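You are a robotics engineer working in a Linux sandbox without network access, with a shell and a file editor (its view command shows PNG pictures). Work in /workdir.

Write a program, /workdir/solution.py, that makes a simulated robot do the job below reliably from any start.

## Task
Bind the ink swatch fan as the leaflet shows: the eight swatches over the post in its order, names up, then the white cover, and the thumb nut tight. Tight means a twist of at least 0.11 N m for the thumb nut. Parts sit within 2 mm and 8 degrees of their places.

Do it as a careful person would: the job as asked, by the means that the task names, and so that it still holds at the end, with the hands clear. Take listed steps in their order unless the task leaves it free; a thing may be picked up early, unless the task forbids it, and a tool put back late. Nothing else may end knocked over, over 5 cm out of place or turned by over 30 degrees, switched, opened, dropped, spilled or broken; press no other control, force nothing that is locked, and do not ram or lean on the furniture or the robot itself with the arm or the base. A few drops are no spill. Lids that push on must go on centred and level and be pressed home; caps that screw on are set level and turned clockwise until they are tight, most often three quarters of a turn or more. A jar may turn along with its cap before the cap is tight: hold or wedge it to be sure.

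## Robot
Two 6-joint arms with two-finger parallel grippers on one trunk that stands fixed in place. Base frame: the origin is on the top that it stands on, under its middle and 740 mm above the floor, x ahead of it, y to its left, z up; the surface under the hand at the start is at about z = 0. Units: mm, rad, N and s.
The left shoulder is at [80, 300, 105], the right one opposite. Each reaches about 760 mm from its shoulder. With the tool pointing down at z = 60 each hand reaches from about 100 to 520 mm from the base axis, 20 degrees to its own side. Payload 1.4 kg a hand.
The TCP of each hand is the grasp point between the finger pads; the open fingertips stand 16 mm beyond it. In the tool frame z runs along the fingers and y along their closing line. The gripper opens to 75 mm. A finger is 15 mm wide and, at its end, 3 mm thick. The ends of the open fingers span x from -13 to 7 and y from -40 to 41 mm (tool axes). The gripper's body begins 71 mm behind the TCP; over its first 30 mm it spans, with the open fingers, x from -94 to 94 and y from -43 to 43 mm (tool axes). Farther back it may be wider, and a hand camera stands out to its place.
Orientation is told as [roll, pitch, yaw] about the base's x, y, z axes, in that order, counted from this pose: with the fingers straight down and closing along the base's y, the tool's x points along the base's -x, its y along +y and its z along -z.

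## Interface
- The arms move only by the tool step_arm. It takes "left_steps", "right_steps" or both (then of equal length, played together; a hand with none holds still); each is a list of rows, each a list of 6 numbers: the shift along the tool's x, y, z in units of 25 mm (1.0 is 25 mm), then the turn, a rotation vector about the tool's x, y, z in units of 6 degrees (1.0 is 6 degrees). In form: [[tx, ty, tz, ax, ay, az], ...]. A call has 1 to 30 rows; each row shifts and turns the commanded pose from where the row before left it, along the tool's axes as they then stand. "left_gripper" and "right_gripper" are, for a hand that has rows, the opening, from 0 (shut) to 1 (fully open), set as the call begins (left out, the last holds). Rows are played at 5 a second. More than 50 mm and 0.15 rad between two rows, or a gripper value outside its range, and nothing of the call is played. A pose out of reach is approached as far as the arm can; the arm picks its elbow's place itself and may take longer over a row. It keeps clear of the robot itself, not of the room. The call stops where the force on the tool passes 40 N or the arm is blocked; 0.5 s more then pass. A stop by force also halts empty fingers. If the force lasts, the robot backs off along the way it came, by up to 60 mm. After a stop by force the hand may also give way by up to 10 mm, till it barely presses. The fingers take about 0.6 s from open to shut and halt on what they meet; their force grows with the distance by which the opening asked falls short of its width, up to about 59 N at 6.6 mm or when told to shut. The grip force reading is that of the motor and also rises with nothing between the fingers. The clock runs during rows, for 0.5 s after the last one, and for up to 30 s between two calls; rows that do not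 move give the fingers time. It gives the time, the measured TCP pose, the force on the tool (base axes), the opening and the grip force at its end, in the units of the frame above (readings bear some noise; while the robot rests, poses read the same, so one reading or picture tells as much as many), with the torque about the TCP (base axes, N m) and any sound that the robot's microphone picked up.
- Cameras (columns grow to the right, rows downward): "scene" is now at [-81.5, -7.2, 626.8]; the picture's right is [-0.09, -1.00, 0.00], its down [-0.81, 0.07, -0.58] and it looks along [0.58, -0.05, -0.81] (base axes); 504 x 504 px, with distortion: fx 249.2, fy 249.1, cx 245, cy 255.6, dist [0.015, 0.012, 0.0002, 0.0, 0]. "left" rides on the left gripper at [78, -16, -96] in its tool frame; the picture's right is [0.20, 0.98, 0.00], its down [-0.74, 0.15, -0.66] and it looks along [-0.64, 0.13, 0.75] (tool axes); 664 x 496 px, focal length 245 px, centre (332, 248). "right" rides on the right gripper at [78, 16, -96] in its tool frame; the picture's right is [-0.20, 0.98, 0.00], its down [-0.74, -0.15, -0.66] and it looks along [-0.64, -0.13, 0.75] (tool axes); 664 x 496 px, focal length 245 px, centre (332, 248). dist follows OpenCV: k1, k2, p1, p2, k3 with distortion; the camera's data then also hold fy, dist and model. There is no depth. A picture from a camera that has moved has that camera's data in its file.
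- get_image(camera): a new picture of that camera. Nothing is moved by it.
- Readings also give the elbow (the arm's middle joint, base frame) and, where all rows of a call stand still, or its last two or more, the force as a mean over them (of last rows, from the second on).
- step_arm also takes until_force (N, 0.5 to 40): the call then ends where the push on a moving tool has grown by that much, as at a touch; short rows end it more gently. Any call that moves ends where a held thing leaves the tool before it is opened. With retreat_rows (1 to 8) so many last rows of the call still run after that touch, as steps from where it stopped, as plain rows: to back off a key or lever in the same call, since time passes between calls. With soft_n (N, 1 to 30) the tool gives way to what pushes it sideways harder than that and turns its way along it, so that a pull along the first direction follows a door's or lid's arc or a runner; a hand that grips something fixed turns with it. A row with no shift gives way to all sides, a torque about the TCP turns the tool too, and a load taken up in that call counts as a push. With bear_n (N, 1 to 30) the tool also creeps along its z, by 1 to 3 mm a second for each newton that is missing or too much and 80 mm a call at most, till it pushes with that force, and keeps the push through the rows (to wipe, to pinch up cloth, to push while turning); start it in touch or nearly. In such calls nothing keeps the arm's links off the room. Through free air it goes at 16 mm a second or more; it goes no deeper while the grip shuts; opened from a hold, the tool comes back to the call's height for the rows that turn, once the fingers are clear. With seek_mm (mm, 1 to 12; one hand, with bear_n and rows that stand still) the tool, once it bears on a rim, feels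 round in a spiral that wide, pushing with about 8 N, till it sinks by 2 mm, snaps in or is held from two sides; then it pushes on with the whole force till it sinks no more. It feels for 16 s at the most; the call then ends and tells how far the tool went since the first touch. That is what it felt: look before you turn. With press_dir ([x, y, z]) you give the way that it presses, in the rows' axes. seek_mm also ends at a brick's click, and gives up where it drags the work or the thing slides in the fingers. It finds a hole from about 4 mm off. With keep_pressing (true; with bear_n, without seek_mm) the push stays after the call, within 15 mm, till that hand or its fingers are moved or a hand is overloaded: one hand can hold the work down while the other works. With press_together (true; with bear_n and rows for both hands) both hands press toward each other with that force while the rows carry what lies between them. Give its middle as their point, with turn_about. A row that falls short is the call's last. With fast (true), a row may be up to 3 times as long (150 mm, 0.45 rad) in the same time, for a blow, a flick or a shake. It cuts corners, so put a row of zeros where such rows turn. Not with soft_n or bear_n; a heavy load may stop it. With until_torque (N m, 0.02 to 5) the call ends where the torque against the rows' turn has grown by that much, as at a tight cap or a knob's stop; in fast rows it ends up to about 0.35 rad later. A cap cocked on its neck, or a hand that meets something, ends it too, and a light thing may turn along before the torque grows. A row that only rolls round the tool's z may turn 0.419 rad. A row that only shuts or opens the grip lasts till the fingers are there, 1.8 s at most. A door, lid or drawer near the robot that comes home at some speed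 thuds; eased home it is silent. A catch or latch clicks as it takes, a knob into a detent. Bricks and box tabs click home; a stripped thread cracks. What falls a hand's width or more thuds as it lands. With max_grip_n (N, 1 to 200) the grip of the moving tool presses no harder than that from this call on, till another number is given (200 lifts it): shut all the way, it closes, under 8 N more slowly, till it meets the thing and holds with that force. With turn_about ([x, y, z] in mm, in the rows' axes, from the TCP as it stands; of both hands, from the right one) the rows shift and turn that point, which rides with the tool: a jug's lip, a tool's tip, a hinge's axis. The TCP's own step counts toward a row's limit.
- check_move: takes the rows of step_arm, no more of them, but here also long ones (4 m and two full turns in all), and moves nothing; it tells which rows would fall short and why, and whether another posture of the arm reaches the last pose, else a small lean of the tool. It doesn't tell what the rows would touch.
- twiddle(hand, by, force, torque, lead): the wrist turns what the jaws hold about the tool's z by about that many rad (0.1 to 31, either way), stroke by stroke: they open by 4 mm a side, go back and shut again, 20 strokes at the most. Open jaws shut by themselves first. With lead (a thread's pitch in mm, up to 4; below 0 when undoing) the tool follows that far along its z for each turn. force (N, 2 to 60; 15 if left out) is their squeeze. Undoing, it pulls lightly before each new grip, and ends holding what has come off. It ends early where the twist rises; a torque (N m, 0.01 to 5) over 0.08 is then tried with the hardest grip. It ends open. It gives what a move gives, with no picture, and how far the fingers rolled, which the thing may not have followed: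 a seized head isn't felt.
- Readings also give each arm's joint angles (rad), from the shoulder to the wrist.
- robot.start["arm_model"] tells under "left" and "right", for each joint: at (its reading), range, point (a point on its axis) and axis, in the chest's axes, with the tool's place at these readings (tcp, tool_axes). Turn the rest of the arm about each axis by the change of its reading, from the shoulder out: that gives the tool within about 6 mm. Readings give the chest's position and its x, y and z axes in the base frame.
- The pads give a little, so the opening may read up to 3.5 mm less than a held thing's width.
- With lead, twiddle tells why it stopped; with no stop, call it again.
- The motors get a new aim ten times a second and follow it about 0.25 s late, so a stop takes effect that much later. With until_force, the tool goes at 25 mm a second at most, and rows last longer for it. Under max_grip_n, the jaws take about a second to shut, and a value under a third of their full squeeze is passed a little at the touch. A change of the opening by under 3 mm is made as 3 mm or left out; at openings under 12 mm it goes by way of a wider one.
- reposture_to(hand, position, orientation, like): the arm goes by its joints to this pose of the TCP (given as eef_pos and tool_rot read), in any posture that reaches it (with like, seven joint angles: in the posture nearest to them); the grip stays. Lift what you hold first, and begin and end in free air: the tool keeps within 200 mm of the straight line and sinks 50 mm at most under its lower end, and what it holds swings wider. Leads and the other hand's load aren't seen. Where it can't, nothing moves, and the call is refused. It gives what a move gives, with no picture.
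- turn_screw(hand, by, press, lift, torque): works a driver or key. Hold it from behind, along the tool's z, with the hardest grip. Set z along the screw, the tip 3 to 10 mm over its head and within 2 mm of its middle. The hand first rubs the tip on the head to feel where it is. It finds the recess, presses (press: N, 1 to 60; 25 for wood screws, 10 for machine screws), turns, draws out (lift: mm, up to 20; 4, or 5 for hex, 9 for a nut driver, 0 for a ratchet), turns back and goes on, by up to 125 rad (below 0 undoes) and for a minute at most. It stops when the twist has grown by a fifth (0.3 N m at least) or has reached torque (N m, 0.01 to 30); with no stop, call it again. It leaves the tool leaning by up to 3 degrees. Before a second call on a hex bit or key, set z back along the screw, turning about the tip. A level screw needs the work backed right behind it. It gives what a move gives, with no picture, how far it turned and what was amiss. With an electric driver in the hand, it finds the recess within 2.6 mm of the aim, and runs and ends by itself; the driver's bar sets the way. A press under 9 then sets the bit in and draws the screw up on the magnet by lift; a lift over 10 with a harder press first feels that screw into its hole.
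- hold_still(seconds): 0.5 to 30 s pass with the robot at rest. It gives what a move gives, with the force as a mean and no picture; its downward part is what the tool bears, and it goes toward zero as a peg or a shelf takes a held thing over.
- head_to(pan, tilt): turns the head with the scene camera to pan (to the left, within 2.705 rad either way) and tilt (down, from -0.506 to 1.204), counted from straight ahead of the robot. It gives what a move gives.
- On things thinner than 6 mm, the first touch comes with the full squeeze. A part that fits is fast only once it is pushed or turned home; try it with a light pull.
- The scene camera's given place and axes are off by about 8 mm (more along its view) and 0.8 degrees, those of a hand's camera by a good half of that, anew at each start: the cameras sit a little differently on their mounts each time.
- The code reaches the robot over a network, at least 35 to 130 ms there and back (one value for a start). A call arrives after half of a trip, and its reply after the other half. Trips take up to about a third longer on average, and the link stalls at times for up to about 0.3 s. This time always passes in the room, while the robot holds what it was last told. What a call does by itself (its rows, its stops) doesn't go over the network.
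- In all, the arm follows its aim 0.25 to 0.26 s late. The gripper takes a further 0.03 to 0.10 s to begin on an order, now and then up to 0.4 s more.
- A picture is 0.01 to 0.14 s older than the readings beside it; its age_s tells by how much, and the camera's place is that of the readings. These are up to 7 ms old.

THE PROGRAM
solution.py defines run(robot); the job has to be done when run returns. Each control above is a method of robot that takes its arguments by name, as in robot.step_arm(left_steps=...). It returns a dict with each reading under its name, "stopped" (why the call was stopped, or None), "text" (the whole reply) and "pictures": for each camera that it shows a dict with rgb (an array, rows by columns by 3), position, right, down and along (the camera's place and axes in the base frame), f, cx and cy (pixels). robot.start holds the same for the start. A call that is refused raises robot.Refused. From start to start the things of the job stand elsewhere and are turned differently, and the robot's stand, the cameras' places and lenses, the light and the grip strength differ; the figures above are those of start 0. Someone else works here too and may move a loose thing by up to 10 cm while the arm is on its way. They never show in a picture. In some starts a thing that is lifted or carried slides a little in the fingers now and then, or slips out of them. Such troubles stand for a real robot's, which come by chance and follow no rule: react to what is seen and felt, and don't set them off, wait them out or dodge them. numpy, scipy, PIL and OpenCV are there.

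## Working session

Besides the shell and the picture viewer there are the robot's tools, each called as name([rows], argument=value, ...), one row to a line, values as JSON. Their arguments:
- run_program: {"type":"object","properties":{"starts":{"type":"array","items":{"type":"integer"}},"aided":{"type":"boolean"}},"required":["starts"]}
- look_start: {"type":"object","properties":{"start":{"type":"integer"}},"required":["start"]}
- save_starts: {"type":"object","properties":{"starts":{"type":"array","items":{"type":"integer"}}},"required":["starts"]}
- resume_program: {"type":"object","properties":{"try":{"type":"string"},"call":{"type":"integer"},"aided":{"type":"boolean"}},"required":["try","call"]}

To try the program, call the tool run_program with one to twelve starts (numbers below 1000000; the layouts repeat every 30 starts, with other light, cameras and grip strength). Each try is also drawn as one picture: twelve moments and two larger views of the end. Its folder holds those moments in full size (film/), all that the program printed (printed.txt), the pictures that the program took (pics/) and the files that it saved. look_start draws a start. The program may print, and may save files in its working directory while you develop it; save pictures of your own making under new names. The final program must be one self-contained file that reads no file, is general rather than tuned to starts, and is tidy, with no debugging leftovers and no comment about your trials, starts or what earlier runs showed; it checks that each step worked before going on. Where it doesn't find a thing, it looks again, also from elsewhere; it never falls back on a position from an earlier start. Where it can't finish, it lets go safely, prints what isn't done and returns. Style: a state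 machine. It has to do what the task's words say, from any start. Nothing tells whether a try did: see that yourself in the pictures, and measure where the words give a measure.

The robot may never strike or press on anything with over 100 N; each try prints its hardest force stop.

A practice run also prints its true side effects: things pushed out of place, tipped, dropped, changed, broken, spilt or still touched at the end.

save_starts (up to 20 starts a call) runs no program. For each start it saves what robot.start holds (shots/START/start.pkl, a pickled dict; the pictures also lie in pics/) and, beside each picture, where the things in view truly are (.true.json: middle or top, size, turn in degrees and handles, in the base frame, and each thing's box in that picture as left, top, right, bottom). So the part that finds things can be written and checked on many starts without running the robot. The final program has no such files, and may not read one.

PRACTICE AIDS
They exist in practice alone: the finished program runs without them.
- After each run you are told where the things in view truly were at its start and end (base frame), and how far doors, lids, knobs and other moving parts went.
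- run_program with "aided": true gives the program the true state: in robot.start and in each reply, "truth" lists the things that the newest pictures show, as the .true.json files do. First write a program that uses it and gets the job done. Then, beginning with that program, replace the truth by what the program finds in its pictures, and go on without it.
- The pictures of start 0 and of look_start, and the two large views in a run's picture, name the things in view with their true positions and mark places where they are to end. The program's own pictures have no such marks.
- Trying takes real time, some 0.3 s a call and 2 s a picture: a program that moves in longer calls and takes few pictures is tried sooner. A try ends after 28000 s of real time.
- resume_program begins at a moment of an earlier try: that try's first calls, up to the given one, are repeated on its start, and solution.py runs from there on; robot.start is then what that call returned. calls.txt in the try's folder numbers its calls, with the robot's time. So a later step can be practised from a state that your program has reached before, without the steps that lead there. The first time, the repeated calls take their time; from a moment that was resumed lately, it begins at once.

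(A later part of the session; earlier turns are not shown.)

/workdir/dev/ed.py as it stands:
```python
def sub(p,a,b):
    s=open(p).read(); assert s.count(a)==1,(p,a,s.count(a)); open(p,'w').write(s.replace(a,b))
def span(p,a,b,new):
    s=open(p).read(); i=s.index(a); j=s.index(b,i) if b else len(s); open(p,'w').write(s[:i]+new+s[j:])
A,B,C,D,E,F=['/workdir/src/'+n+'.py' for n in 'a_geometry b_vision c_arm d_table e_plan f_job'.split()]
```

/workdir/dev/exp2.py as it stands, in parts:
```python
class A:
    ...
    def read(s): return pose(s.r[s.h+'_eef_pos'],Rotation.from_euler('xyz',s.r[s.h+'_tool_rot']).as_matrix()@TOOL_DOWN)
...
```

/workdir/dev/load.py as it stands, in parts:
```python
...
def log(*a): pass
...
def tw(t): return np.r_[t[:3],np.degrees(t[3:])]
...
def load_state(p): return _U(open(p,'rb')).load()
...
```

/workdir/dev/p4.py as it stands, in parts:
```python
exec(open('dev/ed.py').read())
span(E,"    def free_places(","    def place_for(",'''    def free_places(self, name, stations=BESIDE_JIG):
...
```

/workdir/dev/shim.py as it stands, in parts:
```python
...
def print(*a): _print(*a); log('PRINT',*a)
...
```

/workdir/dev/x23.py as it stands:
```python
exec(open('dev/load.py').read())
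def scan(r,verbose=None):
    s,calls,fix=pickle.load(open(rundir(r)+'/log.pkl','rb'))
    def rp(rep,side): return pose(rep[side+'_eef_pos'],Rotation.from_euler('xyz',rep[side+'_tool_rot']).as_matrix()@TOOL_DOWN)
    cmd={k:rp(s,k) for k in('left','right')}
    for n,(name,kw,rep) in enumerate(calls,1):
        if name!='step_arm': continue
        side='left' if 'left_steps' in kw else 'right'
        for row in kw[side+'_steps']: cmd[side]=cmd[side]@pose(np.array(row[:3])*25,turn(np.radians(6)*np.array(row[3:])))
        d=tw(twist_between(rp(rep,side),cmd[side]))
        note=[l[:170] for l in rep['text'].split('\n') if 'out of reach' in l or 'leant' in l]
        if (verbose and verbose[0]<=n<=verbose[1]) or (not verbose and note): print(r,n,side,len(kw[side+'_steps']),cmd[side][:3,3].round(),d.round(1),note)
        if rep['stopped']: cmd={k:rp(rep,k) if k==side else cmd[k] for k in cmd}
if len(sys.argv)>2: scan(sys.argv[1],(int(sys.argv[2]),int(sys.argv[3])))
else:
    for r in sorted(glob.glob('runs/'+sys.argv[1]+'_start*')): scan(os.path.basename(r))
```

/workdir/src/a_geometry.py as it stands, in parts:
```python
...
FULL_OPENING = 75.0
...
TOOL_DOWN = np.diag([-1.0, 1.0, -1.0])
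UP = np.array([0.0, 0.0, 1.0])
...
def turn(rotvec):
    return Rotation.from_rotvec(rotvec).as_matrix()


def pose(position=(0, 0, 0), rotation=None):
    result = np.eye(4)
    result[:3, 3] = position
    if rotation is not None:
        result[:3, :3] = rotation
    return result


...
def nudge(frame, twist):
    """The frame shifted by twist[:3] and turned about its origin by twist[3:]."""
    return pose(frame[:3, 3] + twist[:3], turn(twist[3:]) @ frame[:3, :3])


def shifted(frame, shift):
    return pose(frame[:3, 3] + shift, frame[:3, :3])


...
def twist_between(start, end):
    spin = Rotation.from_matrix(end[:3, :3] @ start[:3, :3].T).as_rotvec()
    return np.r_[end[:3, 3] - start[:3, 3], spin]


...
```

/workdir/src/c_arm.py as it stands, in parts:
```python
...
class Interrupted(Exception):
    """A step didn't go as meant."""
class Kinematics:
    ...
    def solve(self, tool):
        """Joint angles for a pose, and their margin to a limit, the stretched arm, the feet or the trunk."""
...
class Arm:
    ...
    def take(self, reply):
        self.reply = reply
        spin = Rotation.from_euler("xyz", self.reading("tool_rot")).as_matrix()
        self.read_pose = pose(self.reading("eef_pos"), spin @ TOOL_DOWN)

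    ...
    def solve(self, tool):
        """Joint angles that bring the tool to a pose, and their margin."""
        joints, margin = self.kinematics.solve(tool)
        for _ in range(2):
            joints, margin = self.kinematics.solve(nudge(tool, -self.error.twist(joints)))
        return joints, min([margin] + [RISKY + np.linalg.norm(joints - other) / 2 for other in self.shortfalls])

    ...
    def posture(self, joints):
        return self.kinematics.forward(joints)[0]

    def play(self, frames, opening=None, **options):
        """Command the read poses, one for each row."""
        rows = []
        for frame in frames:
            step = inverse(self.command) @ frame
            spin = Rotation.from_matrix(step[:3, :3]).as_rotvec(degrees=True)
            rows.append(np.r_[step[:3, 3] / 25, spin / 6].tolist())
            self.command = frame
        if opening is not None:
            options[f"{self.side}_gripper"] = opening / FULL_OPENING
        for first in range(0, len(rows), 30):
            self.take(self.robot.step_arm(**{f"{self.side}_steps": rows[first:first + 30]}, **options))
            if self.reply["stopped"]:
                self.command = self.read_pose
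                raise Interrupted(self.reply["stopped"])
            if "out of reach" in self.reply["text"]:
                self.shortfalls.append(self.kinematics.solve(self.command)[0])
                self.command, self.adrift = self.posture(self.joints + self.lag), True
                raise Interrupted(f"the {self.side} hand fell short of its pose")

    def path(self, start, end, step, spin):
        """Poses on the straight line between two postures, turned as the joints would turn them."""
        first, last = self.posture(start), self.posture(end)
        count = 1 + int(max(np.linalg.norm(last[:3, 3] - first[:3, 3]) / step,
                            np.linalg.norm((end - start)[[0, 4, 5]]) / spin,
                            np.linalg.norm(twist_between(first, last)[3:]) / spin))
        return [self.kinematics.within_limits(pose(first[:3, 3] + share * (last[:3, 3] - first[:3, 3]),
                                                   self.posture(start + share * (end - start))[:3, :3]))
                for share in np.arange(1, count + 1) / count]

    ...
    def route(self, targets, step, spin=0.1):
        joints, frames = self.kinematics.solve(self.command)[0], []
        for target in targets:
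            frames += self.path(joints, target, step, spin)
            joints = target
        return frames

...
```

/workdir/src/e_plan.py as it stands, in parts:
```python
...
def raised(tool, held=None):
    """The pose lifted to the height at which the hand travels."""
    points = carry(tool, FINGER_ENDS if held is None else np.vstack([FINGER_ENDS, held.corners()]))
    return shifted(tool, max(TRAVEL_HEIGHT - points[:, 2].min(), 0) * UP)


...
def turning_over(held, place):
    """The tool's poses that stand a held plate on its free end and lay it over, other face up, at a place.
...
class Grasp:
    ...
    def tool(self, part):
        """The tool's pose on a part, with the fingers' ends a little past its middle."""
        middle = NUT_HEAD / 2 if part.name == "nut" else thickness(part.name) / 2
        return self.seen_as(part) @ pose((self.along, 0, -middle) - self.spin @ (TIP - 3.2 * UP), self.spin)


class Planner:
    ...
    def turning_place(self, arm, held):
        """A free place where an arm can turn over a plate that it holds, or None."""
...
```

run_program(starts=[1,2,10,11,17,18])

```text
start 1: the program ran to its end; ended at 366 s after 157 calls; force stops 0; side effects: none; picture: runs/029_start1/film.png
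truly, at the start (base frame, mm): red swatch middle [202.0, 85.0, 20.0], turned 0.0 degrees; orange swatch middle [338.0, 85.0, 20.0], turned -180.0 degrees; yellow swatch middle [338.0, -235.0, 20.0], turned 0.0 degrees; green swatch middle [202.0, 225.0, 20.0], turned 0.0 degrees; blue swatch middle [202.0, -165.0, 20.0], turned -180.0 degrees; purple swatch middle [338.0, 225.0, 20.0], turned -180.0 degrees; brown swatch middle [338.0, -165.0, 20.0], turned 0.0 degrees; grey swatch middle [202.0, 155.0, 20.0], turned -180.0 degrees; fan front cover middle [338.0, 155.0, 21.0], turned 0.0 degrees; thumb nut middle [315.0, -317.0, 17.0], turned -15.0 degrees; leaflet middle [522.0, -28.0, 133.0], turned -90.0 degrees; fan back cover middle [270.0, -40.0, 32.0], turned -90.0 degrees; beige project board middle [270.0, -40.0, 23.0], turned -90.0 degrees; green t-shirt middle [471.0, 648.0, 34.0], its own corners (two of the hem, then the upper outer ends) [[439.0, 637.0, 13.0], [465.0, 630.0, 5.0], [529.0, 562.0, 5.0], [444.0, 748.0, 6.0]], the middle of its top edge [515.0, 665.0, 6.0], 21% lying open; shirt basket middle [470.0, 650.0, 43.0], turned -90.0 degrees
truly, at the end (base frame, mm): red swatch middle [202.0, 85.0, 20.0], turned 0.0 degrees; orange swatch middle [338.0, 85.0, 20.0], turned 180.0 degrees; yellow swatch middle [338.0, -235.0, 20.0], turned 0.0 degrees; green swatch middle [202.0, 225.0, 20.0], turned 0.0 degrees; blue swatch middle [202.0, -165.0, 20.0], turned 180.0 degrees; purple swatch middle [269.0, -40.0, 21.0], turned -90.0 degrees; brown swatch middle [269.0, -41.0, 23.0], turned -90.0 degrees; grey swatch middle [202.0, 155.0, 20.0], turned 180.0 degrees; fan front cover middle [338.0, 155.0, 21.0], turned 0.0 degrees; thumb nut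 middle [315.0, -317.0, 17.0], turned -15.0 degrees; fan back cover middle [270.0, -40.0, 32.0], turned -90.0 degrees; beige project board middle [270.0, -40.0, 23.0], turned -90.0 degrees; leaflet middle [522.0, -28.0, 133.0], turned -90.0 degrees
turn_over: the left hand fell short of its pose
turn_over: stopped in row 22 (right hand): the held thing left the tool; the commanded pose is now the measured one
turn_over: stopped in row 15 (left hand): the held thing left the tool; the commanded pose is now the measured one
real 787 cpu 66

start 2: the program ran to its end; ended at 223 s after 116 calls; force stops 1, the hardest at 41 N; side effects: fan board is still touched; sf brown is still touched; picture: runs/029_start2/film.png
truly, at the start (base frame, mm): red swatch middle [252.0, 135.0, 20.0], turned 0.0 degrees; orange swatch middle [388.0, 135.0, 20.0], turned -180.0 degrees; yellow swatch middle [388.0, -185.0, 20.0], turned 0.0 degrees; green swatch middle [252.0, 275.0, 20.0], turned 0.0 degrees; blue swatch middle [252.0, -115.0, 20.0], turned -180.0 degrees; purple swatch middle [388.0, 275.0, 20.0], turned -180.0 degrees; brown swatch middle [388.0, -115.0, 20.0], turned 0.0 degrees; grey swatch middle [252.0, 205.0, 20.0], turned -180.0 degrees; fan front cover middle [388.0, 205.0, 21.0], turned 0.0 degrees; thumb nut middle [413.0, -233.0, 17.0], turned 114.0 degrees; fan back cover middle [320.0, 10.0, 32.0], turned -90.0 degrees; beige project board middle [320.0, 10.0, 23.0], turned -90.0 degrees; leaflet middle [580.0, 10.0, 133.0], turned -90.0 degrees; green t-shirt middle [521.0, 698.0, 34.0], its own corners (two of the hem, then the upper outer ends) [[489.0, 687.0, 13.0], [515.0, 680.0, 5.0], [579.0, 612.0, 5.0], [494.0, 798.0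, 6.0]], the middle of its top edge [565.0, 715.0, 6.0], 21% lying open; shirt basket middle [520.0, 700.0, 43.0], turned -90.0 degrees
truly, at the end (base frame, mm): red swatch middle [307.0, 34.0, 21.0], turned -90.0 degrees; orange swatch middle [377.0, 158.0, 20.0], turned 179.0 degrees; yellow swatch middle [374.0, -161.0, 20.0], turned -1.0 degrees; green swatch middle [242.0, 300.0, 20.0], turned 0.0 degrees; blue swatch middle [239.0, -91.0, 20.0], turned -179.0 degrees; purple swatch middle [379.0, 298.0, 20.0], turned 179.0 degrees; brown swatch middle [301.0, -92.0, 36.0], turned -93.0 degrees; grey swatch middle [241.0, 230.0, 20.0], turned 180.0 degrees; fan front cover middle [378.0, 228.0, 21.0], turned -1.0 degrees; thumb nut middle [399.0, -210.0, 17.0], turned 113.0 degrees; fan back cover middle [307.0, 34.0, 32.0], turned -90.0 degrees; beige project board middle [308.0, 34.0, 23.0], turned -90.0 degrees; leaflet middle [580.0, 10.0, 133.0], turned -90.0 degrees
turn_over: row 5 steps farther than a row can; nothing moved
turn_over: row 3 steps farther than a row can; nothing moved
recover: the left hand fell short of its pose
turn_over: row 6 steps farther than a row can; nothing moved
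turn_over: row 4 steps farther than a row can; nothing moved
recover: the left hand fell short of its pose
turn_over: row 5 steps farther than a row can; nothing moved
recover: stopped in row 8 (left hand): the arm was blocked (hand on something outside); the commanded pose is now the measured one
turn_over: row 4 steps farther than a row can; nothing moved
turn_over: row 3 steps farther than a row can; nothing moved
recover: the left hand fell short of its pose
turn_over: row 6 steps farther than a row can; nothing moved
give_up: stopped in row 30 (left hand): the force on the tool passed its limit at 41 N (the readings are from after the stop); the commanded pose is now the measured one
Not done: these parts are not on the post: brown, grey, yellow, cover, purple, orange, blue, green, nut
real 583 cpu 53

start 10: the program ran to its end; ended at 337 s after 153 calls; force stops 0; side effects: none; picture: runs/029_start10/film.png
truly, at the start (base frame, mm): red swatch middle [202.0, 85.0, 20.0], turned 0.0 degrees; orange swatch middle [338.0, 85.0, 20.0], turned -180.0 degrees; yellow swatch middle [338.0, -235.0, 20.0], turned 0.0 degrees; green swatch middle [202.0, 225.0, 20.0], turned 0.0 degrees; blue swatch middle [202.0, -165.0, 20.0], turned -180.0 degrees; purple swatch middle [338.0, 225.0, 20.0], turned -180.0 degrees; brown swatch middle [338.0, -165.0, 20.0], turned 0.0 degrees; grey swatch middle [202.0, 155.0, 20.0], turned -180.0 degrees; fan front cover middle [338.0, 155.0, 21.0], turned 0.0 degrees; thumb nut middle [287.0, -308.0, 17.0], turned -53.0 degrees; leaflet middle [536.0, -27.0, 133.0], turned -91.0 degrees; fan back cover middle [270.0, -40.0, 32.0], turned -90.0 degrees; beige project board middle [270.0, -40.0, 23.0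], turned -90.0 degrees; green t-shirt middle [471.0, 648.0, 34.0], its own corners (two of the hem, then the upper outer ends) [[439.0, 637.0, 13.0], [465.0, 630.0, 5.0], [529.0, 562.0, 5.0], [444.0, 748.0, 6.0]], the middle of its top edge [515.0, 665.0, 6.0], 21% lying open; shirt basket middle [470.0, 650.0, 43.0], turned -90.0 degrees
truly, at the end (base frame, mm): red swatch middle [202.0, 85.0, 20.0], turned 0.0 degrees; orange swatch middle [338.0, 85.0, 20.0], turned -180.0 degrees; yellow swatch middle [338.0, -235.0, 20.0], turned 0.0 degrees; green swatch middle [202.0, 225.0, 20.0], turned 0.0 degrees; blue swatch middle [202.0, -165.0, 20.0], turned -180.0 degrees; purple swatch middle [269.0, -41.0, 21.0], turned -90.0 degrees; brown swatch middle [270.0, -41.0, 23.0], turned -90.0 degrees; grey swatch middle [202.0, 155.0, 20.0], turned -180.0 degrees; fan front cover middle [338.0, 155.0, 21.0], turned 0.0 degrees; thumb nut middle [287.0, -308.0, 17.0], turned -53.0 degrees; fan back cover middle [270.0, -40.0, 32.0], turned -90.0 degrees; beige project board middle [270.0, -40.0, 23.0], turned -90.0 degrees; leaflet middle [536.0, -27.0, 133.0], turned -91.0 degrees
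turn_over: stopped in row 23 (left hand): the held thing left the tool; the commanded pose is now the measured one
turn_over: the left hand fell short of its pose
real 675 cpu 59

start 11: the program ran to its end; ended at 312 s after 146 calls; force stops 0; side effects: none; picture: runs/029_start11/film.png
truly, at the start (base frame, mm): red swatch middle [202.0, 35.0, 20.0], turned 0.0 degrees; orange swatch middle [338.0, 35.0, 20.0], turned -180.0 degrees; yellow swatch middle [338.0, -285.0, 20.0], turned 0.0 degrees; green swatch middle [202.0, 175.0, 20.0], turned 0.0 degrees; blue swatch middle [202.0, -215.0, 20.0], turned -180.0 degrees; purple swatch middle [338.0, 175.0, 20.0], turned -180.0 degrees; brown swatch middle [338.0, -215.0, 20.0], turned 0.0 degrees; grey swatch middle [202.0, 105.0, 20.0], turned -180.0 degrees; fan front cover middle [338.0, 105.0, 21.0], turned 0.0 degrees; thumb nut middle [378.0, -371.0, 17.0], turned -152.0 degrees; leaflet middle [528.0, -78.0, 133.0], turned -90.0 degrees; fan back cover middle [270.0, -90.0, 32.0], turned -90.0 degrees; beige project board middle [270.0, -90.0, 23.0], turned -90.0 degrees; green t-shirt middle [471.0, 598.0, 34.0], its own corners (two of the hem, then the upper outer ends) [[439.0, 587.0, 13.0], [465.0, 580.0, 5.0], [529.0, 512.0, 5.0], [444.0, 698.0, 6.0]], the middle of its top edge [515.0, 615.0, 6.0], 21% lying open; shirt basket middle [470.0, 600.0, 43.0], turned -90.0 degrees
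truly, at the end (base frame, mm): red swatch middle [202.0, 35.0, 20.0], turned 0.0 degrees; orange swatch middle [338.0, 35.0, 20.0], turned 180.0 degrees; yellow swatch middle [338.0, -285.0, 20.0], turned 0.0 degrees; green swatch middle [202.0, 175.0, 20.0], turned 0.0 degrees; blue swatch middle [202.0, -215.0, 20.0], turned 180.0 degrees; brown swatch middle [269.0, -91.0, 23.0], turned -90.0 degrees; grey swatch middle [269.0, -90.0, 21.0], turned -90.0 degrees; fan front cover middle [338.0, 105.0, 21.0], turned 0.0 degrees; thumb nut middle [378.0, -371.0, 17.0], turned -152.0 degrees; fan back cover middle [270.0, -90.0, 32.0], turned -90.0 degrees; beige project board middle [270.0, -90.0, 23.0], turned -90.0 degrees; leaflet middle [528.0, -78.0, 133.0], turned -90.0 degrees
turn_over: stopped in row 4 (left hand): the held thing left the tool; the commanded pose is now the measured one
turn_over: stopped in row 14 (left hand): the held thing left the tool; the commanded pose is now the measured one
real 631 cpu 52

start 17: the program ran to its end; ended at 311 s after 144 calls; force stops 0; side effects: none; picture: runs/029_start17/film.png
truly, at the start (base frame, mm): red swatch middle [252.0, 35.0, 20.0], turned 0.0 degrees; orange swatch middle [388.0, 35.0, 20.0], turned -180.0 degrees; yellow swatch middle [388.0, -285.0, 20.0], turned 0.0 degrees; green swatch middle [252.0, 175.0, 20.0], turned 0.0 degrees; blue swatch middle [252.0, -215.0, 20.0], turned -180.0 degrees; purple swatch middle [388.0, 175.0, 20.0], turned -180.0 degrees; brown swatch middle [388.0, -215.0, 20.0], turned 0.0 degrees; grey swatch middle [252.0, 105.0, 20.0], turned -180.0 degrees; fan front cover middle [388.0, 105.0, 21.0], turned 0.0 degrees; thumb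 nut middle [374.0, -369.0, 17.0], turned 136.0 degrees; fan back cover middle [320.0, -90.0, 32.0], turned -90.0 degrees; beige project board middle [320.0, -90.0, 23.0], turned -90.0 degrees; leaflet middle [583.0, -116.0, 133.0], turned -91.0 degrees; green t-shirt middle [521.0, 598.0, 34.0], its own corners (two of the hem, then the upper outer ends) [[489.0, 587.0, 13.0], [515.0, 580.0, 5.0], [579.0, 512.0, 5.0], [494.0, 698.0, 6.0]], the middle of its top edge [565.0, 615.0, 6.0], 21% lying open; shirt basket middle [520.0, 600.0, 43.0], turned -90.0 degrees; folded red t-shirt middle [95.0, 605.0, 31.0], turned -89.0 degrees
truly, at the end (base frame, mm): red swatch middle [252.0, 35.0, 20.0], turned 0.0 degrees; orange swatch middle [388.0, 35.0, 20.0], turned -180.0 degrees; yellow swatch middle [321.0, -91.0, 21.0], turned -89.0 degrees; green swatch middle [320.0, -91.0, 23.0], turned -90.0 degrees; blue swatch middle [252.0, -215.0, 20.0], turned -180.0 degrees; purple swatch middle [388.0, 175.0, 20.0], turned -180.0 degrees; brown swatch middle [388.0, -215.0, 20.0], turned 0.0 degrees; grey swatch middle [252.0, 105.0, 20.0], turned -180.0 degrees; fan front cover middle [388.0, 105.0, 21.0], turned 0.0 degrees; thumb nut middle [374.0, -369.0, 17.0], turned 136.0 degrees; fan back cover middle [320.0, -90.0, 32.0], turned -90.0 degrees; beige project board middle [320.0, -90.0, 23.0], turned -90.0 degrees; leaflet middle [583.0, -116.0, 133.0], turned -91.0 degrees
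turn_over: stopped in row 16 (left hand): the held thing left the tool; the commanded pose is now the measured one
real 677 cpu 53

start 18: the program ran to its end; ended at 359 s after 163 calls; force stops 0; side effects: none; picture: runs/029_start18/film.png
truly, at the start (base frame, mm): red swatch middle [302.0, 85.0, 20.0], turned 0.0 degrees; orange swatch middle [438.0, 85.0, 20.0], turned -180.0 degrees; yellow swatch middle [438.0, -235.0, 20.0], turned 0.0 degrees; green swatch middle [302.0, 225.0, 20.0], turned 0.0 degrees; blue swatch middle [302.0, -165.0, 20.0], turned -180.0 degrees; purple swatch middle [438.0, 225.0, 20.0], turned -180.0 degrees; brown swatch middle [438.0, -165.0, 20.0], turned 0.0 degrees; grey swatch middle [302.0, 155.0, 20.0], turned -180.0 degrees; fan front cover middle [438.0, 155.0, 21.0], turned 0.0 degrees; thumb nut middle [493.0, -286.0, 17.0], turned 135.0 degrees; fan back cover middle [370.0, -40.0, 32.0], turned -90.0 degrees; beige project board middle [370.0, -40.0, 23.0], turned -90.0 degrees; leaflet middle [625.0, -55.0, 133.0], turned -89.0 degrees; green t-shirt middle [571.0, 648.0, 34.0], its own corners (two of the hem, then the upper outer ends) [[539.0, 637.0, 13.0], [565.0, 630.0, 5.0], [629.0, 562.0, 5.0], [544.0, 748.0, 6.0]], the middle of its top edge [615.0, 665.0, 6.0], 21% lying open; shirt basket middle [570.0, 650.0, 43.0], turned -90.0 degrees; folded red t-shirt middle [145.0, 655.0, 31.0], turned -89.0 degrees
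truly, at the end (base frame, mm): red swatch middle [302.0, 85.0, 20.0], turned 0.0 degrees; orange swatch middle [438.0, 85.0, 20.0], turned -180.0 degrees; yellow swatch middle [438.0, -235.0, 20.0], turned 0.0 degrees; green swatch middle [370.0, -39.0, 23.0], turned -89.0 degrees; blue swatch middle [302.0, -165.0, 20.0], turned -180.0 degrees; purple swatch middle [370.0, -39.0, 21.0], turned -90.0 degrees; brown swatch middle [438.0, -165.0, 20.0], turned 0.0 degrees; grey swatch middle [302.0, 155.0, 20.0], turned -180.0 degrees; fan front cover middle [438.0, 155.0, 21.0], turned 0.0 degrees; thumb nut middle [493.0, -286.0, 17.0], turned 135.0 degrees; fan back cover middle [370.0, -40.0, 32.0], turned -90.0 degrees; beige project board middle [370.0, -40.0, 23.0], turned -90.0 degrees; leaflet middle [625.0, -55.0, 133.0], turned -89.0 degrees
turn_over: stopped in row 25 (left hand): the held thing left the tool; the commanded pose is now the measured one
real 748 cpu 54
```

```bash
cd /workdir; python3 dev/x23.py 029 | cut -c1-260; for s in 1 10 11 17 18; do echo == $s; grep 'standing\|laid over\|turned\|PRINT\|in hand\|STATE turn_over\|\] plan' runs/029_start$s/log.txt | cut -c1-170; done
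```

```text
029_start1 27 left 26 [209. 364.  21.] [ -9.4   3.4 -45.6   8.6  15.7  -0.5] ["left hand out of reach, approached as far as the arm can: row 19 (row 19: the arm would meet the robot's body; short by 5.0 mm and 0.035 rad)"]
029_start10 46 left 25 [207. 376.  22.] [ -8.9   6.2 -41.1   9.7  16.6   1.2] ["left hand out of reach, approached as far as the arm can: row 17 (row 17: the arm would meet the robot's body; short by 4.0 mm and 0.035 rad)"]
029_start2 80 left 8 [ 345. -139.  -94.] [   8.8  -19.1 -125.3    5.1    4.8    1.2] ["left hand out of reach, approached as far as the arm can: row 3 (row 3: the arm can't take that pose from this posture; short by 6.0 mm and 0.017 rad)"]
029_start2 89 left 8 [ 341. -138. -201.] [   5.1  -17.9 -226.    12.4    9.9    2.4] ["left hand out of reach, approached as far as the arm can: row 1 (row 1: the arm can't take that pose from this posture; short by 4.0 mm and 0.017 rad)"]
029_start2 104 left 8 [ 336. -109.  -71.] [   6.6   -2.  -104.8    5.4    3.4    1.7] ['left hand out of reach, approached as far as the arm can: row 4 (row 4: joint 4 at its end (1 is at the shoulder); short by 10.0 mm and 0.035 rad)']
== 1
[13 27s] plan purple left -29 -49.0 14.0 False None
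[21 45s] in hand [-45.52   0.99  35.29]
[21 45s] STATE turn_over purple
[26 61s] standing [258.03 346.48   2.  ] -30 [ 0.1  0.   4.  -1.1 -1.   0. ] [-2.0, 1.2, 0.7] 12.8 [-1.08 -0.21  2.85  0.6   0.2   1.46]
[27 66s] PRINT turn_over: the left hand fell short of its pose
[31 74s] plan purple left 0 0 14.0 False (array([196.79, -33.32,  12.  ]), -120)
[39 96s] in hand [ 0.55 -0.1  15.19]
[45 106s] plan purple right -29 49.0 14.0 False None
[56 138s] in hand [-37.24  -0.05  40.29]
[56 138s] STATE turn_over purple
[61 151s] standing [186.73 -53.29  12.  ] -60 [-0.2  0.6  5.1  1.1  0.9 -0.2] [-2.5, 0.6, 3.5] 12.7 [0.49 0.14 2.49 0.63 0.21 1.49]
[62 157s] laid over [ 4.6  2.4  5.1  1.2 -1.1 -0.3] [2.5, -1.1, 0.8] 37.5
[65 159s] turned (True, False) [1.3 7.4 0.  0.  0.  1.4]
[65 159s] plan purple right 0 49 7.0 False (array([196.79, -33.32,  12.  ]), 90)
[73 172s] in hand [48.55 -0.39 15.74]
[80 185s] plan purple left 0 40.0 14.0 False None
[89 206s] in hand [-40.58   0.49  15.57]
[100 223s] plan brown right -29 49.0 14.0 False None
[109 248s] in hand [-44.95  -0.87  36.15]
[109 248s] STATE turn_over brown
[113 260s] standing [186.73 -53.29  12.  ] -60 [1.4 0.5 5.1 0.9 0.6 0. ] [0.2, -1.4, 1.9] 12.8 [0.52 0.11 2.49 0.57 0.2  1.57]
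[114 266s] PRINT turn_over: stopped in row 22 (right hand): the held thing left the tool; the commanded pose is now the measured one
[118 274s] plan brown left -29 -49.0 14.0 False None
[127 300s] in hand [-38.45   0.01  41.17]
[127 300s] STATE turn_over brown
[132 315s] standing [278.03 346.41   2.  ] -45 [-1.5  0.2  5.5 -1.6  0.7  0.4] [-1.0, 0.7, 4.8] 13.3 [-1.    0.2   2.53  1.08  0.29  0.89]
[133 320s] PRINT turn_over: stopped in row 15 (left hand): the held thing left the tool; the commanded pose is now the measured one
[138 330s] plan brown left 0 40.0 14.0 False None
[146 346s] in hand [-41.19   0.18  16.34]
== 10
[13 27s] plan purple left -29 -49.0 14.0 False None
[21 45s] in hand [-44.42  -0.03  36.29]
[21 45s] STATE turn_over purple
[26 60s] standing [262.35 349.07   2.  ] -44 [ 2.5  0.7  6.3 -1.3 -0.4  0.8] [-0.5, -1.3, 5.3] 12.6 [-1.02  0.22  2.56  1.11  0.34  0.8 ]
[27 65s] PRINT turn_over: stopped in row 23 (left hand): the held thing left the tool; the commanded pose is now the measured one
[31 73s] plan purple left -29 -49.0 14.0 False None
[40 97s] in hand [-39.48   0.57  40.51]
[40 97s] STATE turn_over purple
[45 113s] standing [262.35 349.07   2.  ] -29 [ 1.2  1.4  5.4 -0.5 -1.2  0.2] [0.6, 0.0, 3.2] 12.3 [-1.1  -0.14  2.82  0.64  0.26  1.38]
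[46 117s] PRINT turn_over: the left hand fell short of its pose
[51 128s] plan purple left 0 0 14.0 False (array([186.54, -31.79,  12.  ]), -149)
[59 142s] in hand [ 1.04 -0.04 15.06]
[65 154s] plan purple left 0 40.0 14.0 False None
[74 172s] in hand [-40.31   0.29  15.52]
[85 191s] plan brown right -29 49.0 14.0 False None
[94 215s] in hand [-45.82   0.19  34.47]
[94 215s] STATE turn_over brown
[98 227s] standing [186.76 -51.79  12.  ] -59 [ 1.4 -0.8  5.   0.6  0.6  0. ] [1.1, 0.1, 3.9] 12.9 [0.55 0.07 2.54 0.43 0.23 1.61]
[99 232s] laid over [ 2.9  1.2  4.8  0.8 -0.7  0.4] [2.4, -0.8, 0.7] 37.2
[102 235s] turned (True, True) [ 2.5 -0.   0.   0.   0.   2.4]
[102 235s] plan brown left -29 -49.0 14.0 False None
[111 261s] in hand [-36.49   0.58  39.79]
[111 261s] STATE turn_over brown
[116 276s] standing [272.35 349.18   2.  ] -44 [ 0.2 -0.4  6.2 -3.1  0.7  0.9] [-1.8, 0.6, 4.8] 12.4 [-1.01  0.22  2.55  1.09  0.35  0.87]
[117 281s] laid over [-0.3 -0.5  2.9  0.  -0.2 -0.6] [-0.2, 0.6, 0.9] 37.2
[120 284s] turned (True, False) [  5.3 -10.5   0.    0.    0.   -3.4]
[120 284s] plan brown left 0 -35 14.0 False (array([196.54, -31.68,  12.  ]), 91)
[128 298s] in hand [34.61 -0.23 15.28]
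[135 311s] plan brown left 0 40.0 14.0 False None
[143 323s] in hand [-39.56   0.67  15.46]
== 11
[13 27s] plan grey right 0 -35 14.0 False (array([ 187.54, -100.63,   12.  ]), 90)
[23 52s] in hand [-35.44   0.11   9.91]
[29 63s] plan grey left -29 49.0 14.0 False None
[38 89s] in hand [-39.51   0.09  41.21]
[38 89s] STATE turn_over grey
[39 93s] PRINT turn_over: stopped in row 4 (left hand): the held thing left the tool; the commanded pose is now the measured one
[46 109s] plan grey left 0 40.0 14.0 False None
[55 129s] in hand [-39.61  -0.07  14.69]
[68 149s] plan brown right -29 49.0 14.0 False None
[77 172s] in hand [-45.46   0.28  35.45]
[77 172s] STATE turn_over brown
[82 184s] standing [ 187.54 -100.63   12.  ] -75 [-3.1 -1.4  7.4  1.5  0.7  1. ] [1.6, -0.3, 2.7] 12.6 [ 0.39 -0.19  2.79  0.1   0.25  1.9 ]
[83 189s] laid over [-0.9  1.2  2.7  0.8 -0.3 -0.6] [-1.8, -1.5, 0.1] 37.8
[86 192s] turned (True, True) [-0.4  0.4  0.   0.   0.  -0.2]
[86 192s] plan brown left -29 -49.0 14.0 False None
[97 219s] in hand [-37.08   0.17  39.21]
[97 219s] STATE turn_over brown
[102 235s] standing [259.08 279.08   2.  ] -60 [ 3.4 -0.9 10.4 -3.3  1.   1.6] [-1.3, -1.9, 5.1] 14.4 [-0.84  0.25  2.57  1.16  0.42  0.82]
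[103 238s] PRINT turn_over: stopped in row 14 (left hand): the held thing left the tool; the commanded pose is now the measured one
[108 250s] plan brown left 0 0 14.0 False (array([ 187.54, -100.63,   12.  ]), 90)
[119 270s] in hand [-0.02  0.13  9.54]
[126 284s] plan brown left 0 40.0 14.0 False None
[136 297s] in hand [-40.97   0.1   15.25]
== 17
[13 27s] plan yellow right -29 49.0 14.0 False None
[21 45s] in hand [-43.8   -0.05  36.68]
[21 45s] STATE turn_over yellow
[27 60s] standing [242.11 -92.52  12.  ] -75 [-1.5  0.6  6.   0.9 -0.1  0.1] [-3.2, 0.8, 4.0] 13.2 [0.25 0.25 2.35 0.76 0.19 1.5 ]
[28 65s] laid over [ 1.7  0.1  7.1  1.1 -0.8  0.7] [1.3, -0.7, -0.6] 37.8
[31 68s] turned (True, True) [ 2.9 -1.6  0.   0.   0.   0.7]
[31 68s] plan yellow left -29 -49.0 14.0 False None
[42 96s] in hand [-38.81   0.27  39.75]
[42 96s] STATE turn_over yellow
[47 111s] standing [264.53 287.34   2.  ] -45 [ 2.4  2.5  8.1 -2.  -1.3  0.9] [0.6, -2.5, 2.0] 12.9 [-0.88 -0.07  2.8   0.73  0.24  1.15]
[48 115s] PRINT turn_over: stopped in row 16 (left hand): the held thing left the tool; the commanded pose is now the measured one
[52 124s] plan yellow left -15 -49 14.0 False (array([242.11, -92.52,  12.  ]), 90)
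[60 138s] in hand [47.31 -0.21  3.79]
[67 152s] plan yellow left -8 40.0 14.0 False None
[75 163s] in hand [-38.73   0.33  21.03]
[89 186s] plan green left -29 49.0 14.0 False None
[97 205s] in hand [-44.36  -0.12  34.74]
[97 205s] STATE turn_over green
[102 218s] standing [274.53 287.28   2.  ] 120 [ 0.6 -1.9  5.4 -2.   1.   0.8] [-0.7, -2.0, 2.8] 12.1 [-0.76  0.2   2.57  1.1   0.33  0.76]
[103 224s] laid over [ 0.4 -0.8  4.7 -0.7 -0.4 -0.1] [0.3, 3.2, 0.6] 37.8
[106 226s] turned (True, True) [ 1.1 -3.   0.   0.   0.   0.2]
[106 226s] plan green left -29 49.0 14.0 False None
[115 250s] in hand [-40.85  -0.01  41.74]
[115 250s] STATE turn_over green
[120 264s] standing [264.53 287.34   2.  ] -135 [ 1.2 -1.2  6.3  1.8 -0.  -0.8] [0.2, 1.2, 3.1] 12.6 [ 1.04  0.13  2.68  1.05  2.83 -0.82]
[121 269s] laid over [ 1.8 -0.9  3.7 -0.2 -0.5 -0.4] [-0.7, -2.9, -0.7] 37.4
[124 272s] turned (True, False) [5.2 3.3 0.  0.  0.  0.9]
[124 272s] plan green left -8 40.0 14.0 False None
[133 290s] in hand [-39.52   0.67  21.62]
== 18
[13 27s] plan purple left -29 -49.0 14.0 False None
[21 43s] in hand [-44.72   0.5   33.47]
[21 43s] STATE turn_over purple
[26 57s] standing [280.43 -53.14  12.  ] 16 [-0.7 -2.1  6.2  1.8 -2.2 -1. ] [-0.5, 1.2, 3.0] 12.7 [ 1.38  0.68  1.66  1.05  2.96 -1.31]
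[27 63s] PRINT turn_over: stopped in row 25 (left hand): the held thing left the tool; the commanded pose is now the measured one
[34 81s] plan purple left -29 -49.0 14.0 False None
[44 108s] in hand [-38.1    0.67  39.63]
[44 108s] STATE turn_over purple
[49 123s] standing [280.43 -53.14  12.  ] 16 [-0.9 -3.5  7.6  1.2 -2.5 -0.7] [-2.3, -3.1, 2.0] 12.8 [ 1.4   0.7   1.62  1.13  2.94 -1.23]
[50 129s] laid over [ 1.1 -1.2  2.1  0.  -0.6 -0.9] [-1.4, -2.5, 1.2] 37.3
[53 131s] turned (True, False) [12.1 -0.7  0.   0.   0.  -2.1]
[53 131s] plan purple right 0 -20 14.0 False (array([290.43, -52.97,  12.  ]), 91)
[63 154s] in hand [-20.33  -0.28  15.29]
[69 164s] plan purple left -8 40.0 14.0 False None
[80 186s] in hand [-39.05  -0.03  21.44]
[90 203s] plan green left 0 -35 14.0 False (array([290.43, -52.97,  12.  ]), -119)
[93 215s] plan green left 0 35 14.0 False (array([290.43, -52.97,  12.  ]), 91)
[101 228s] in hand [-36.97   0.71  10.07]
[107 238s] plan green left -29 49.0 14.0 False None
[115 253s] in hand [-38.95  -0.01  40.8 ]
[115 253s] STATE turn_over green
[120 265s] standing [280.43 -53.14  12.  ] -164 [-0.1 -0.8  6.9  0.4 -0.4  0.1] [1.0, 1.7, 2.5] 12.3 [ 1.4   0.7   1.62  1.15  2.9  -1.21]
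[121 271s] laid over [ 2.  -0.8  3.6 -0.  -0.7 -0.8] [-0.2, -2.5, -0.4] 37.3
[124 273s] turned (True, True) [9.7 1.1 0.  0.  0.  0.1]
[124 273s] plan green left -29 49.0 14.0 False None
[135 297s] in hand [-38.99   0.53  40.83]
[135 297s] STATE turn_over green
[140 312s] standing [280.43 -53.14  12.  ] -164 [-1.1 -0.5  7.6  0.6 -1.2 -0.3] [0.0, 1.9, 2.3] 12.2 [ 1.4   0.7   1.63  1.14  2.92 -1.21]
[141 318s] laid over [ 2.9 -1.6  3.  -0.  -0.3 -0.9] [-1.3, -5.5, -0.3] 37.3
[144 321s] turned (True, False) [12.   0.2  0.   0.   0.  -0.3]
[144 321s] plan green left -8 40.0 14.0 False None
[153 339s] in hand [-39.88   0.28  22.2 ]
```

```bash
cd /workdir; cat > dev/p5.py <<'EOF'
exec(open('dev/ed.py').read())
span(C,"    def play(self","    def path(self",'''    def play(self, frames, opening=None, **options):
        """Command the read poses, each in a row of its own or, if it is too far for one, in several."""
        stops, rows = [self.command], []
        for frame in frames:
            twist = twist_between(stops[-1], frame)
            count = 1 + int(max(np.linalg.norm(twist[:3]) / 48, np.linalg.norm(twist[3:]) / 0.145))
            for _ in range(count):
                shift, spin = twist.reshape(2, 3) @ stops[-1][:3, :3] / count
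                rows.append(np.r_[shift / 25, np.degrees(spin) / 6].tolist())
                stops.append(nudge(stops[-1], twist / count))
        if opening is not None:
            options[f"{self.side}_gripper"] = opening / FULL_OPENING
        for first in range(0, len(rows), 30):
            self.take(self.robot.step_arm(**{f"{self.side}_steps": rows[first:first + 30]}, **options))
            self.command = stops[min(first + 30, len(rows))]
            if self.reply["stopped"]:
                self.command = self.read_pose
                raise Interrupted(self.reply["stopped"])
            if "out of reach" in self.reply["text"] or np.linalg.norm((self.command - self.read_pose)[:3, 3]) > 35:
                self.shortfalls.append(self.kinematics.solve(frames[-1])[0])
                self.command, self.adrift = self.posture(self.joints + self.lag), True
                raise Interrupted(f"the {self.side} hand fell short of its pose")

''')
EOF
python3 dev/p5.py
cat > dev/x39.py <<'EOF'
exec(open('dev/load.py').read())
def rp(rep,side): return pose(rep[side+'_eef_pos'],Rotation.from_euler('xyz',rep[side+'_tool_rot']).as_matrix()@TOOL_DOWN)
for r in sorted(glob.glob('runs/02[15]_start*')):
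    s,calls,fix=pickle.load(open(r+'/log.pkl','rb')); cmd={k:rp(s,k) for k in('left','right')}; D=[]
    for n,(name,kw,rep) in enumerate(calls,1):
        if name!='step_arm': continue
        side='left' if 'left_steps' in kw else 'right'
        for row in kw[side+'_steps']: cmd[side]=cmd[side]@pose(np.array(row[:3])*25,turn(np.radians(6)*np.array(row[3:])))
        if 'out of reach' in rep['text']: break
        if rep['stopped']: cmd[side]=rp(rep,side); continue
        d=tw(twist_between(rp(rep,side),cmd[side])); D.append((np.linalg.norm(d[:3]),np.linalg.norm(d[3:]),n))
    D=np.array(D); print(r,len(D),np.percentile(D[:,0],[50,90,99,100]),D[D[:,0].argmax(),2],D[:,1].max().round(1))
EOF
python3 dev/x39.py; grep -v '   see\|TEXT' runs/029_start2/log.txt | sed -n '55,85p' | cut -c1-200
```

```text
runs/021_start0 144 [ 5.62  8.35 10.97 11.72] 143.0 1.6
runs/021_start16 284 [ 3.32  6.42  8.28 10.98] 150.0 3.6
runs/021_start20 340 [ 4.25  7.4  10.44 12.66] 102.0 3.1
runs/021_start21 305 [ 4.18  8.46 12.37 13.98] 268.0 3.2
runs/021_start22 337 [ 4.16  7.97 10.   10.61] 324.0 2.2
runs/021_start23 367 [ 4.79  9.66 15.7  16.25] 107.0 3.8
runs/021_start24 283 [ 2.51  6.01  8.65 10.31] 265.0 3.1
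runs/021_start25 294 [ 4.18  6.18 10.23 10.56] 287.0 2.8
runs/021_start26 328 [ 4.88  7.25  9.91 18.37] 165.0 3.1
runs/021_start27 302 [ 5.74  7.92 10.07 10.92] 199.0 2.4
runs/021_start28 306 [ 4.26  7.71 10.57 11.34] 100.0 3.6
runs/021_start9 300 [ 8.61 12.84 15.56 16.64] 265.0 3.3
runs/025_start60 527 [ 5.13  8.62 11.89 14.02] 250.0 4.4
runs/025_start67 399 [ 3.97  6.75 10.24 11.76] 69.0 3.4
runs/025_start69 116 [ 4.08  8.4  14.63 20.49] 131.0 4.1
runs/025_start70 413 [ 4.67  9.21 12.54 66.57] 539.0 13.7
runs/025_start72 378 [ 5.33 17.26 43.24 79.85] 523.0 16.2
runs/025_start73 175 [ 5.36  8.39  9.82 10.84] 214.0 1.4
runs/025_start74 159 [ 3.96  5.72  9.68 11.33] 110.0 1.5
runs/025_start76 349 [ 3.79  7.05 10.   11.62] 208.0 2.2
runs/025_start77 485 [ 4.79  8.35 11.2  12.57] 350.0 2.3
runs/025_start79 469 [ 4.31  8.13 13.93 24.06] 364.0 4.4
runs/025_start80 425 [ 5.47  8.81 12.1  16.87] 277.0 2.9
runs/025_start81 419 [ 4.03  7.36 11.65 12.16] 370.0 3.2
[66 144s] bound [-0.4 -0.4  2.   0.   0.   0.1]
[66 144s] STATE locate brown
[66 144s] STATE plan brown
[66 144s] plan brown left -29 49.0 14.0 False None
[66 144s] STATE pick brown
[68 154s] refit nut None
[70 157s] refit nut None
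[72 162s] grip 1 37.4 20.7 [ 0.2 -0.2 -0.6  0.2 -0.2  0.2]
[74 163s] refit nut None
[74 163s] in hand [-44.24   0.32  36.12]
[74 163s] STATE deliver brown
[74 163s] STATE turn_over brown
[74 163s] PRINT turn_over: row 5 steps farther than a row can; nothing moved
[74 163s] STATE recover brown
[76 166s] refit nut None
[77 169s] STATE deliver brown
[77 169s] STATE turn_over brown
[77 169s] PRINT turn_over: row 3 steps farther than a row can; nothing moved
[77 169s] STATE recover brown
[79 171s] refit nut None
[80 173s] PRINT recover: the left hand fell short of its pose
[80 173s] STATE recover brown
[82 175s] refit nut (40, 62, array([-11.3,   5.1,  -0. ,   0. ,   0. ,  -1.5]))
[83 177s] STATE deliver brown
[83 177s] STATE turn_over brown
[83 177s] PRINT turn_over: row 6 steps farther than a row can; nothing moved
[83 177s] STATE recover brown
[85 179s] refit nut None
[86 182s] STATE deliver brown
[86 182s] STATE turn_over brown
[86 182s] PRINT turn_over: row 4 steps farther than a row can; nothing moved
```

```bash
cd /workdir; grep 'PRINT' runs/025_start72/log.txt runs/025_start70/log.txt | grep -v 'test drop' | cut -c1-220; python3 dev/x23.py 025_start72 395 530 | awk '{print}' | cut -c1-130 | awk 'NR%3==0' | head -50; python3 dev/x23.py 025_start70 530 545 | cut -c1-200
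```

```text
runs/025_start72/log.txt:[74 130s] PRINT pick: the hand doesn't get to the orange part
runs/025_start72/log.txt:[159 295s] PRINT pick: the yellow part isn't as it was in the fingers
runs/025_start72/log.txt:[175 319s] PRINT pick: the yellow part isn't as it was in the fingers
runs/025_start72/log.txt:[176 321s] PRINT recover: stopped in row 1 (left hand): the held thing left the tool; the commanded pose is now the measured one
runs/025_start72/log.txt:[361 657s] PRINT pick: stopped in row 4 (left hand): the held thing left the tool; the commanded pose is now the measured one
runs/025_start72/log.txt:[554 1058s] PRINT Not done: these parts are not on the post: brown, grey, cover, nut
runs/025_start70/log.txt:[410 808s] PRINT pick: the cover part isn't as it was in the fingers
runs/025_start70/log.txt:[414 815s] PRINT lay_out: stopped in row 8 (right hand): the held thing left the tool; the commanded pose is now the measured one
runs/025_start70/log.txt:[615 1240s] PRINT search: the left hand fell short of its pose
runs/025_start70/log.txt:[635 1293s] PRINT search: the left hand fell short of its pose
runs/025_start70/log.txt:[655 1346s] PRINT search: the left hand fell short of its pose
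runs/025_start70/log.txt:[675 1399s] PRINT search: the left hand fell short of its pose
runs/025_start70/log.txt:[677 1405s] PRINT Not done: these parts are not on the post: nut
025_start72 399 left 2 [315.  -7.  81.] [ 0.2 -0.8  2.6 -0.5 -0.1 -0.2] []
025_start72 403 right 1 [328. -59.  82.] [-4.   1.8  0.7  0.1  0.2  0.2] []
025_start72 407 left 1 [313. -47. 135.] [-0.7 -0.7  5.9 -0.5 -0.8 -0. ] []
025_start72 413 left 7 [315.  -7.  48.] [-0.8  0.3 -5.4  0.9  0.3 -0.1] []
025_start72 418 left 5 [314.  -5.  41.] [-0.4 -0.1 -3.6  0.6  0.4 -0.2] []
025_start72 423 left 7 [314.  -4.  60.] [-0.7 -0.4 -8.5  0.7  0.6  0.3] []
025_start72 427 left 8 [313.  -4.  55.] [ -2.3   0.7 -12.8   1.1   1.3   0.1] []
025_start72 431 left 8 [311.  -3.  51.] [-2.2  1.3 -5.1  0.9  0.8  0. ] []
025_start72 434 left 10 [310.  -2.  44.] [-2.8  1.3 -4.6  0.6  0.8 -0.3] []
025_start72 439 left 2 [311.  -2.  80.] [ 1.3 -2.1  7.5 -0.8 -0.2 -0.2] []
025_start72 443 right 1 [327. -57.  79.] [-4.1  1.2  1.   0.3  0.5  0.4] []
025_start72 447 left 1 [312. -46. 133.] [-0.6 -0.8  4.6 -0.6 -0.7  0.2] []
025_start72 453 left 1 [308.   2.  85.] [ 1.  -2.6  0.8 -0.5 -0.  -0.3] []
025_start72 458 left 8 [314.  -1.  51.] [ 0.6  0.  -4.2  0.5  0.3  0.1] []
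025_start72 462 left 4 [316.  -1.  74.] [ 1.3 -1.4  5.1 -0.9 -0.6 -0.3] []
025_start72 467 left 14 [314.  -6.  51.] [ -1.1  -0.3 -17.7   0.9   1.   -0.2] []
025_start72 472 left 8 [314.  -6.  59.] [-1.9 -0.9 -9.7  0.7  0.6  0.2] []
025_start72 475 left 14 [312.  -6.  44.] [ -3.1  -0.3 -23.7   1.    1.9  -0.1] []
025_start72 479 left 8 [310.  -5.  52.] [ -4.3   2.1 -16.4   1.4   1.4  -0. ] []
025_start72 483 left 14 [309.  -4.  39.] [ -4.9   2.3 -28.9   2.    2.3  -0.2] []
025_start72 488 left 8 [309.  -4.  48.] [-3.6 -1.5 -6.   0.3  0.9 -0. ] []
025_start72 491 left 14 [309.  -5.  39.] [ -5.5   1.4 -28.7   2.    2.3  -0.2] []
025_start72 496 left 8 [309.  -5.  49.] [ -2.7  -0.4 -19.6   1.4   1.3  -0.1] []
025_start72 500 left 8 [309.  -5.  46.] [ -4.7   1.6 -22.4   1.7   1.8  -0.1] []
025_start72 503 left 14 [308.  -4.  31.] [ -6.5   2.2 -36.1   2.5   3.3  -0.2] []
025_start72 507 left 8 [308.  -6.  39.] [ -6.5  -0.3 -28.2   1.8   2.5   0. ] []
025_start72 511 left 14 [307.  -4.  26.] [ -5.8   0.9 -40.6   2.5   3.3  -0.3] []
025_start72 516 left 8 [308.  -6.  35.] [ -5.2  -1.2 -32.4   2.3   2.5  -0.2] []
025_start72 519 left 14 [308.  -7.  20.] [ -4.8  -0.7 -45.7   2.5   3.3  -0.5] []
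025_start72 524 left 3 [209.   5. -13.] [-48.9  19.1 -50.7   6.1  13.8  -1.3] []
025_start72 528 right 24 [247. -59. 106.] [-2.7 -0.5  1.6  0.   0.2  0.4] []
025_start70 530 right 8 [277.  11.  65.] [ 7.  -0.4 -2.7 -0.5 -1.3  0. ] []
025_start70 531 right 13 [278.  11.  54.] [ 6.4 -0.6 -9.9 -0.6 -0.9  0.1] []
025_start70 533 right 8 [280.  11.  65.] [ 7.3  0.9 -5.1 -0.4 -1.4  0.4] []
025_start70 534 right 8 [280.  12.  64.] [ 8.   0.1 -3.7 -0.2 -1.4  0.3] []
025_start70 535 right 13 [280.  11.  53.] [  7.4   0.3 -10.3  -0.3  -1.2   0.4] []
025_start70 537 right 17 [198. -30.  37.] [-20.7 -26.4 -25.2  -7.2   5.7  -0.3] []
025_start70 539 right 9 [186. -42.  13.] [-31.3 -37.4 -45.4 -10.1   9.1  -0.5] []
025_start70 540 right 3 [186. -42.  13.] [-25.6 -36.6 -44.   -9.8   8.   -0.6] []
025_start70 541 right 3 [208. -11.  73.] [-2.8 -1.   2.  -0.2  1.3 -0.3] []
025_start70 543 right 14 [175. -41.  91.] [ 0.9 -0.3 -3.5 -0.5 -0.1 -0.1] []
025_start70 545 right 18 [179. -35.  75.] [ 0.4 -2.3 -5.  -0.9 -0.1 -0.4] []
```

```bash
cd /workdir; cat > dev/x40.py <<'EOF'
exec(open('dev/load.py').read())
j=load_state('runs/029_start2/s/074_turn_over.pkl'); arm=j.arm; K=arm.kinematics
place=j.planner.turning_place(arm,arm.held); standing=turning_over(arm.held,place)[0]
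t=shifted(arm.tool,(raised(standing,arm.held)[2,3]-arm.tool[2,3])*UP)
print(arm.joints,K.limits.T,arm.solve(t),arm.solve(raised(standing,arm.held)))
fr=[arm.command]+arm.route([arm.solve(t)[0]+arm.lag],25.0)
for a,b in zip(fr,fr[1:]): print(tw(twist_between(a,b)).round(1),K.solve(b))
EOF
python3 dev/x40.py
```

```text
[1.06 0.79 1.   1.09 1.99 0.93] [[-2.58 -1.54  0.03 -1.54  0.03 -2.06]
 [ 3.02  2.06  3.05  1.54  3.11  2.06]] (array([1.06, 0.96, 0.24, 1.69, 1.99, 0.93]), np.float64(-0.1501885451053906)) (array([0.55, 0.12, 2.2 , 0.76, 0.22, 1.55]), np.float64(0.18864957865677434))
[-1.9  3.7 20.7  0.1  0.1 -0. ] (array([1.06, 0.78, 0.93, 1.17, 1.99, 0.93]), np.float64(0.19272394540161344))
[-1.9  3.7 20.7  0.1  0.1 -0. ] (array([1.06, 0.77, 0.85, 1.26, 1.99, 0.93]), np.float64(0.15419199873407555))
[-1.9  3.7 20.7  0.1  0.1 -0. ] (array([1.06, 0.78, 0.75, 1.35, 1.99, 0.93]), np.float64(0.10401873897761874))
[-1.9  3.7 20.7  0.1  0.1 -0. ] (array([1.06, 0.81, 0.61, 1.46, 1.99, 0.93]), np.float64(0.03334513917081244))
[-1.9  3.7 20.7 -8.1 -4.5 -0. ] (array([1.06, 0.56, 0.99, 1.17, 1.99, 0.93]), np.float64(0.22733869478704918))
```

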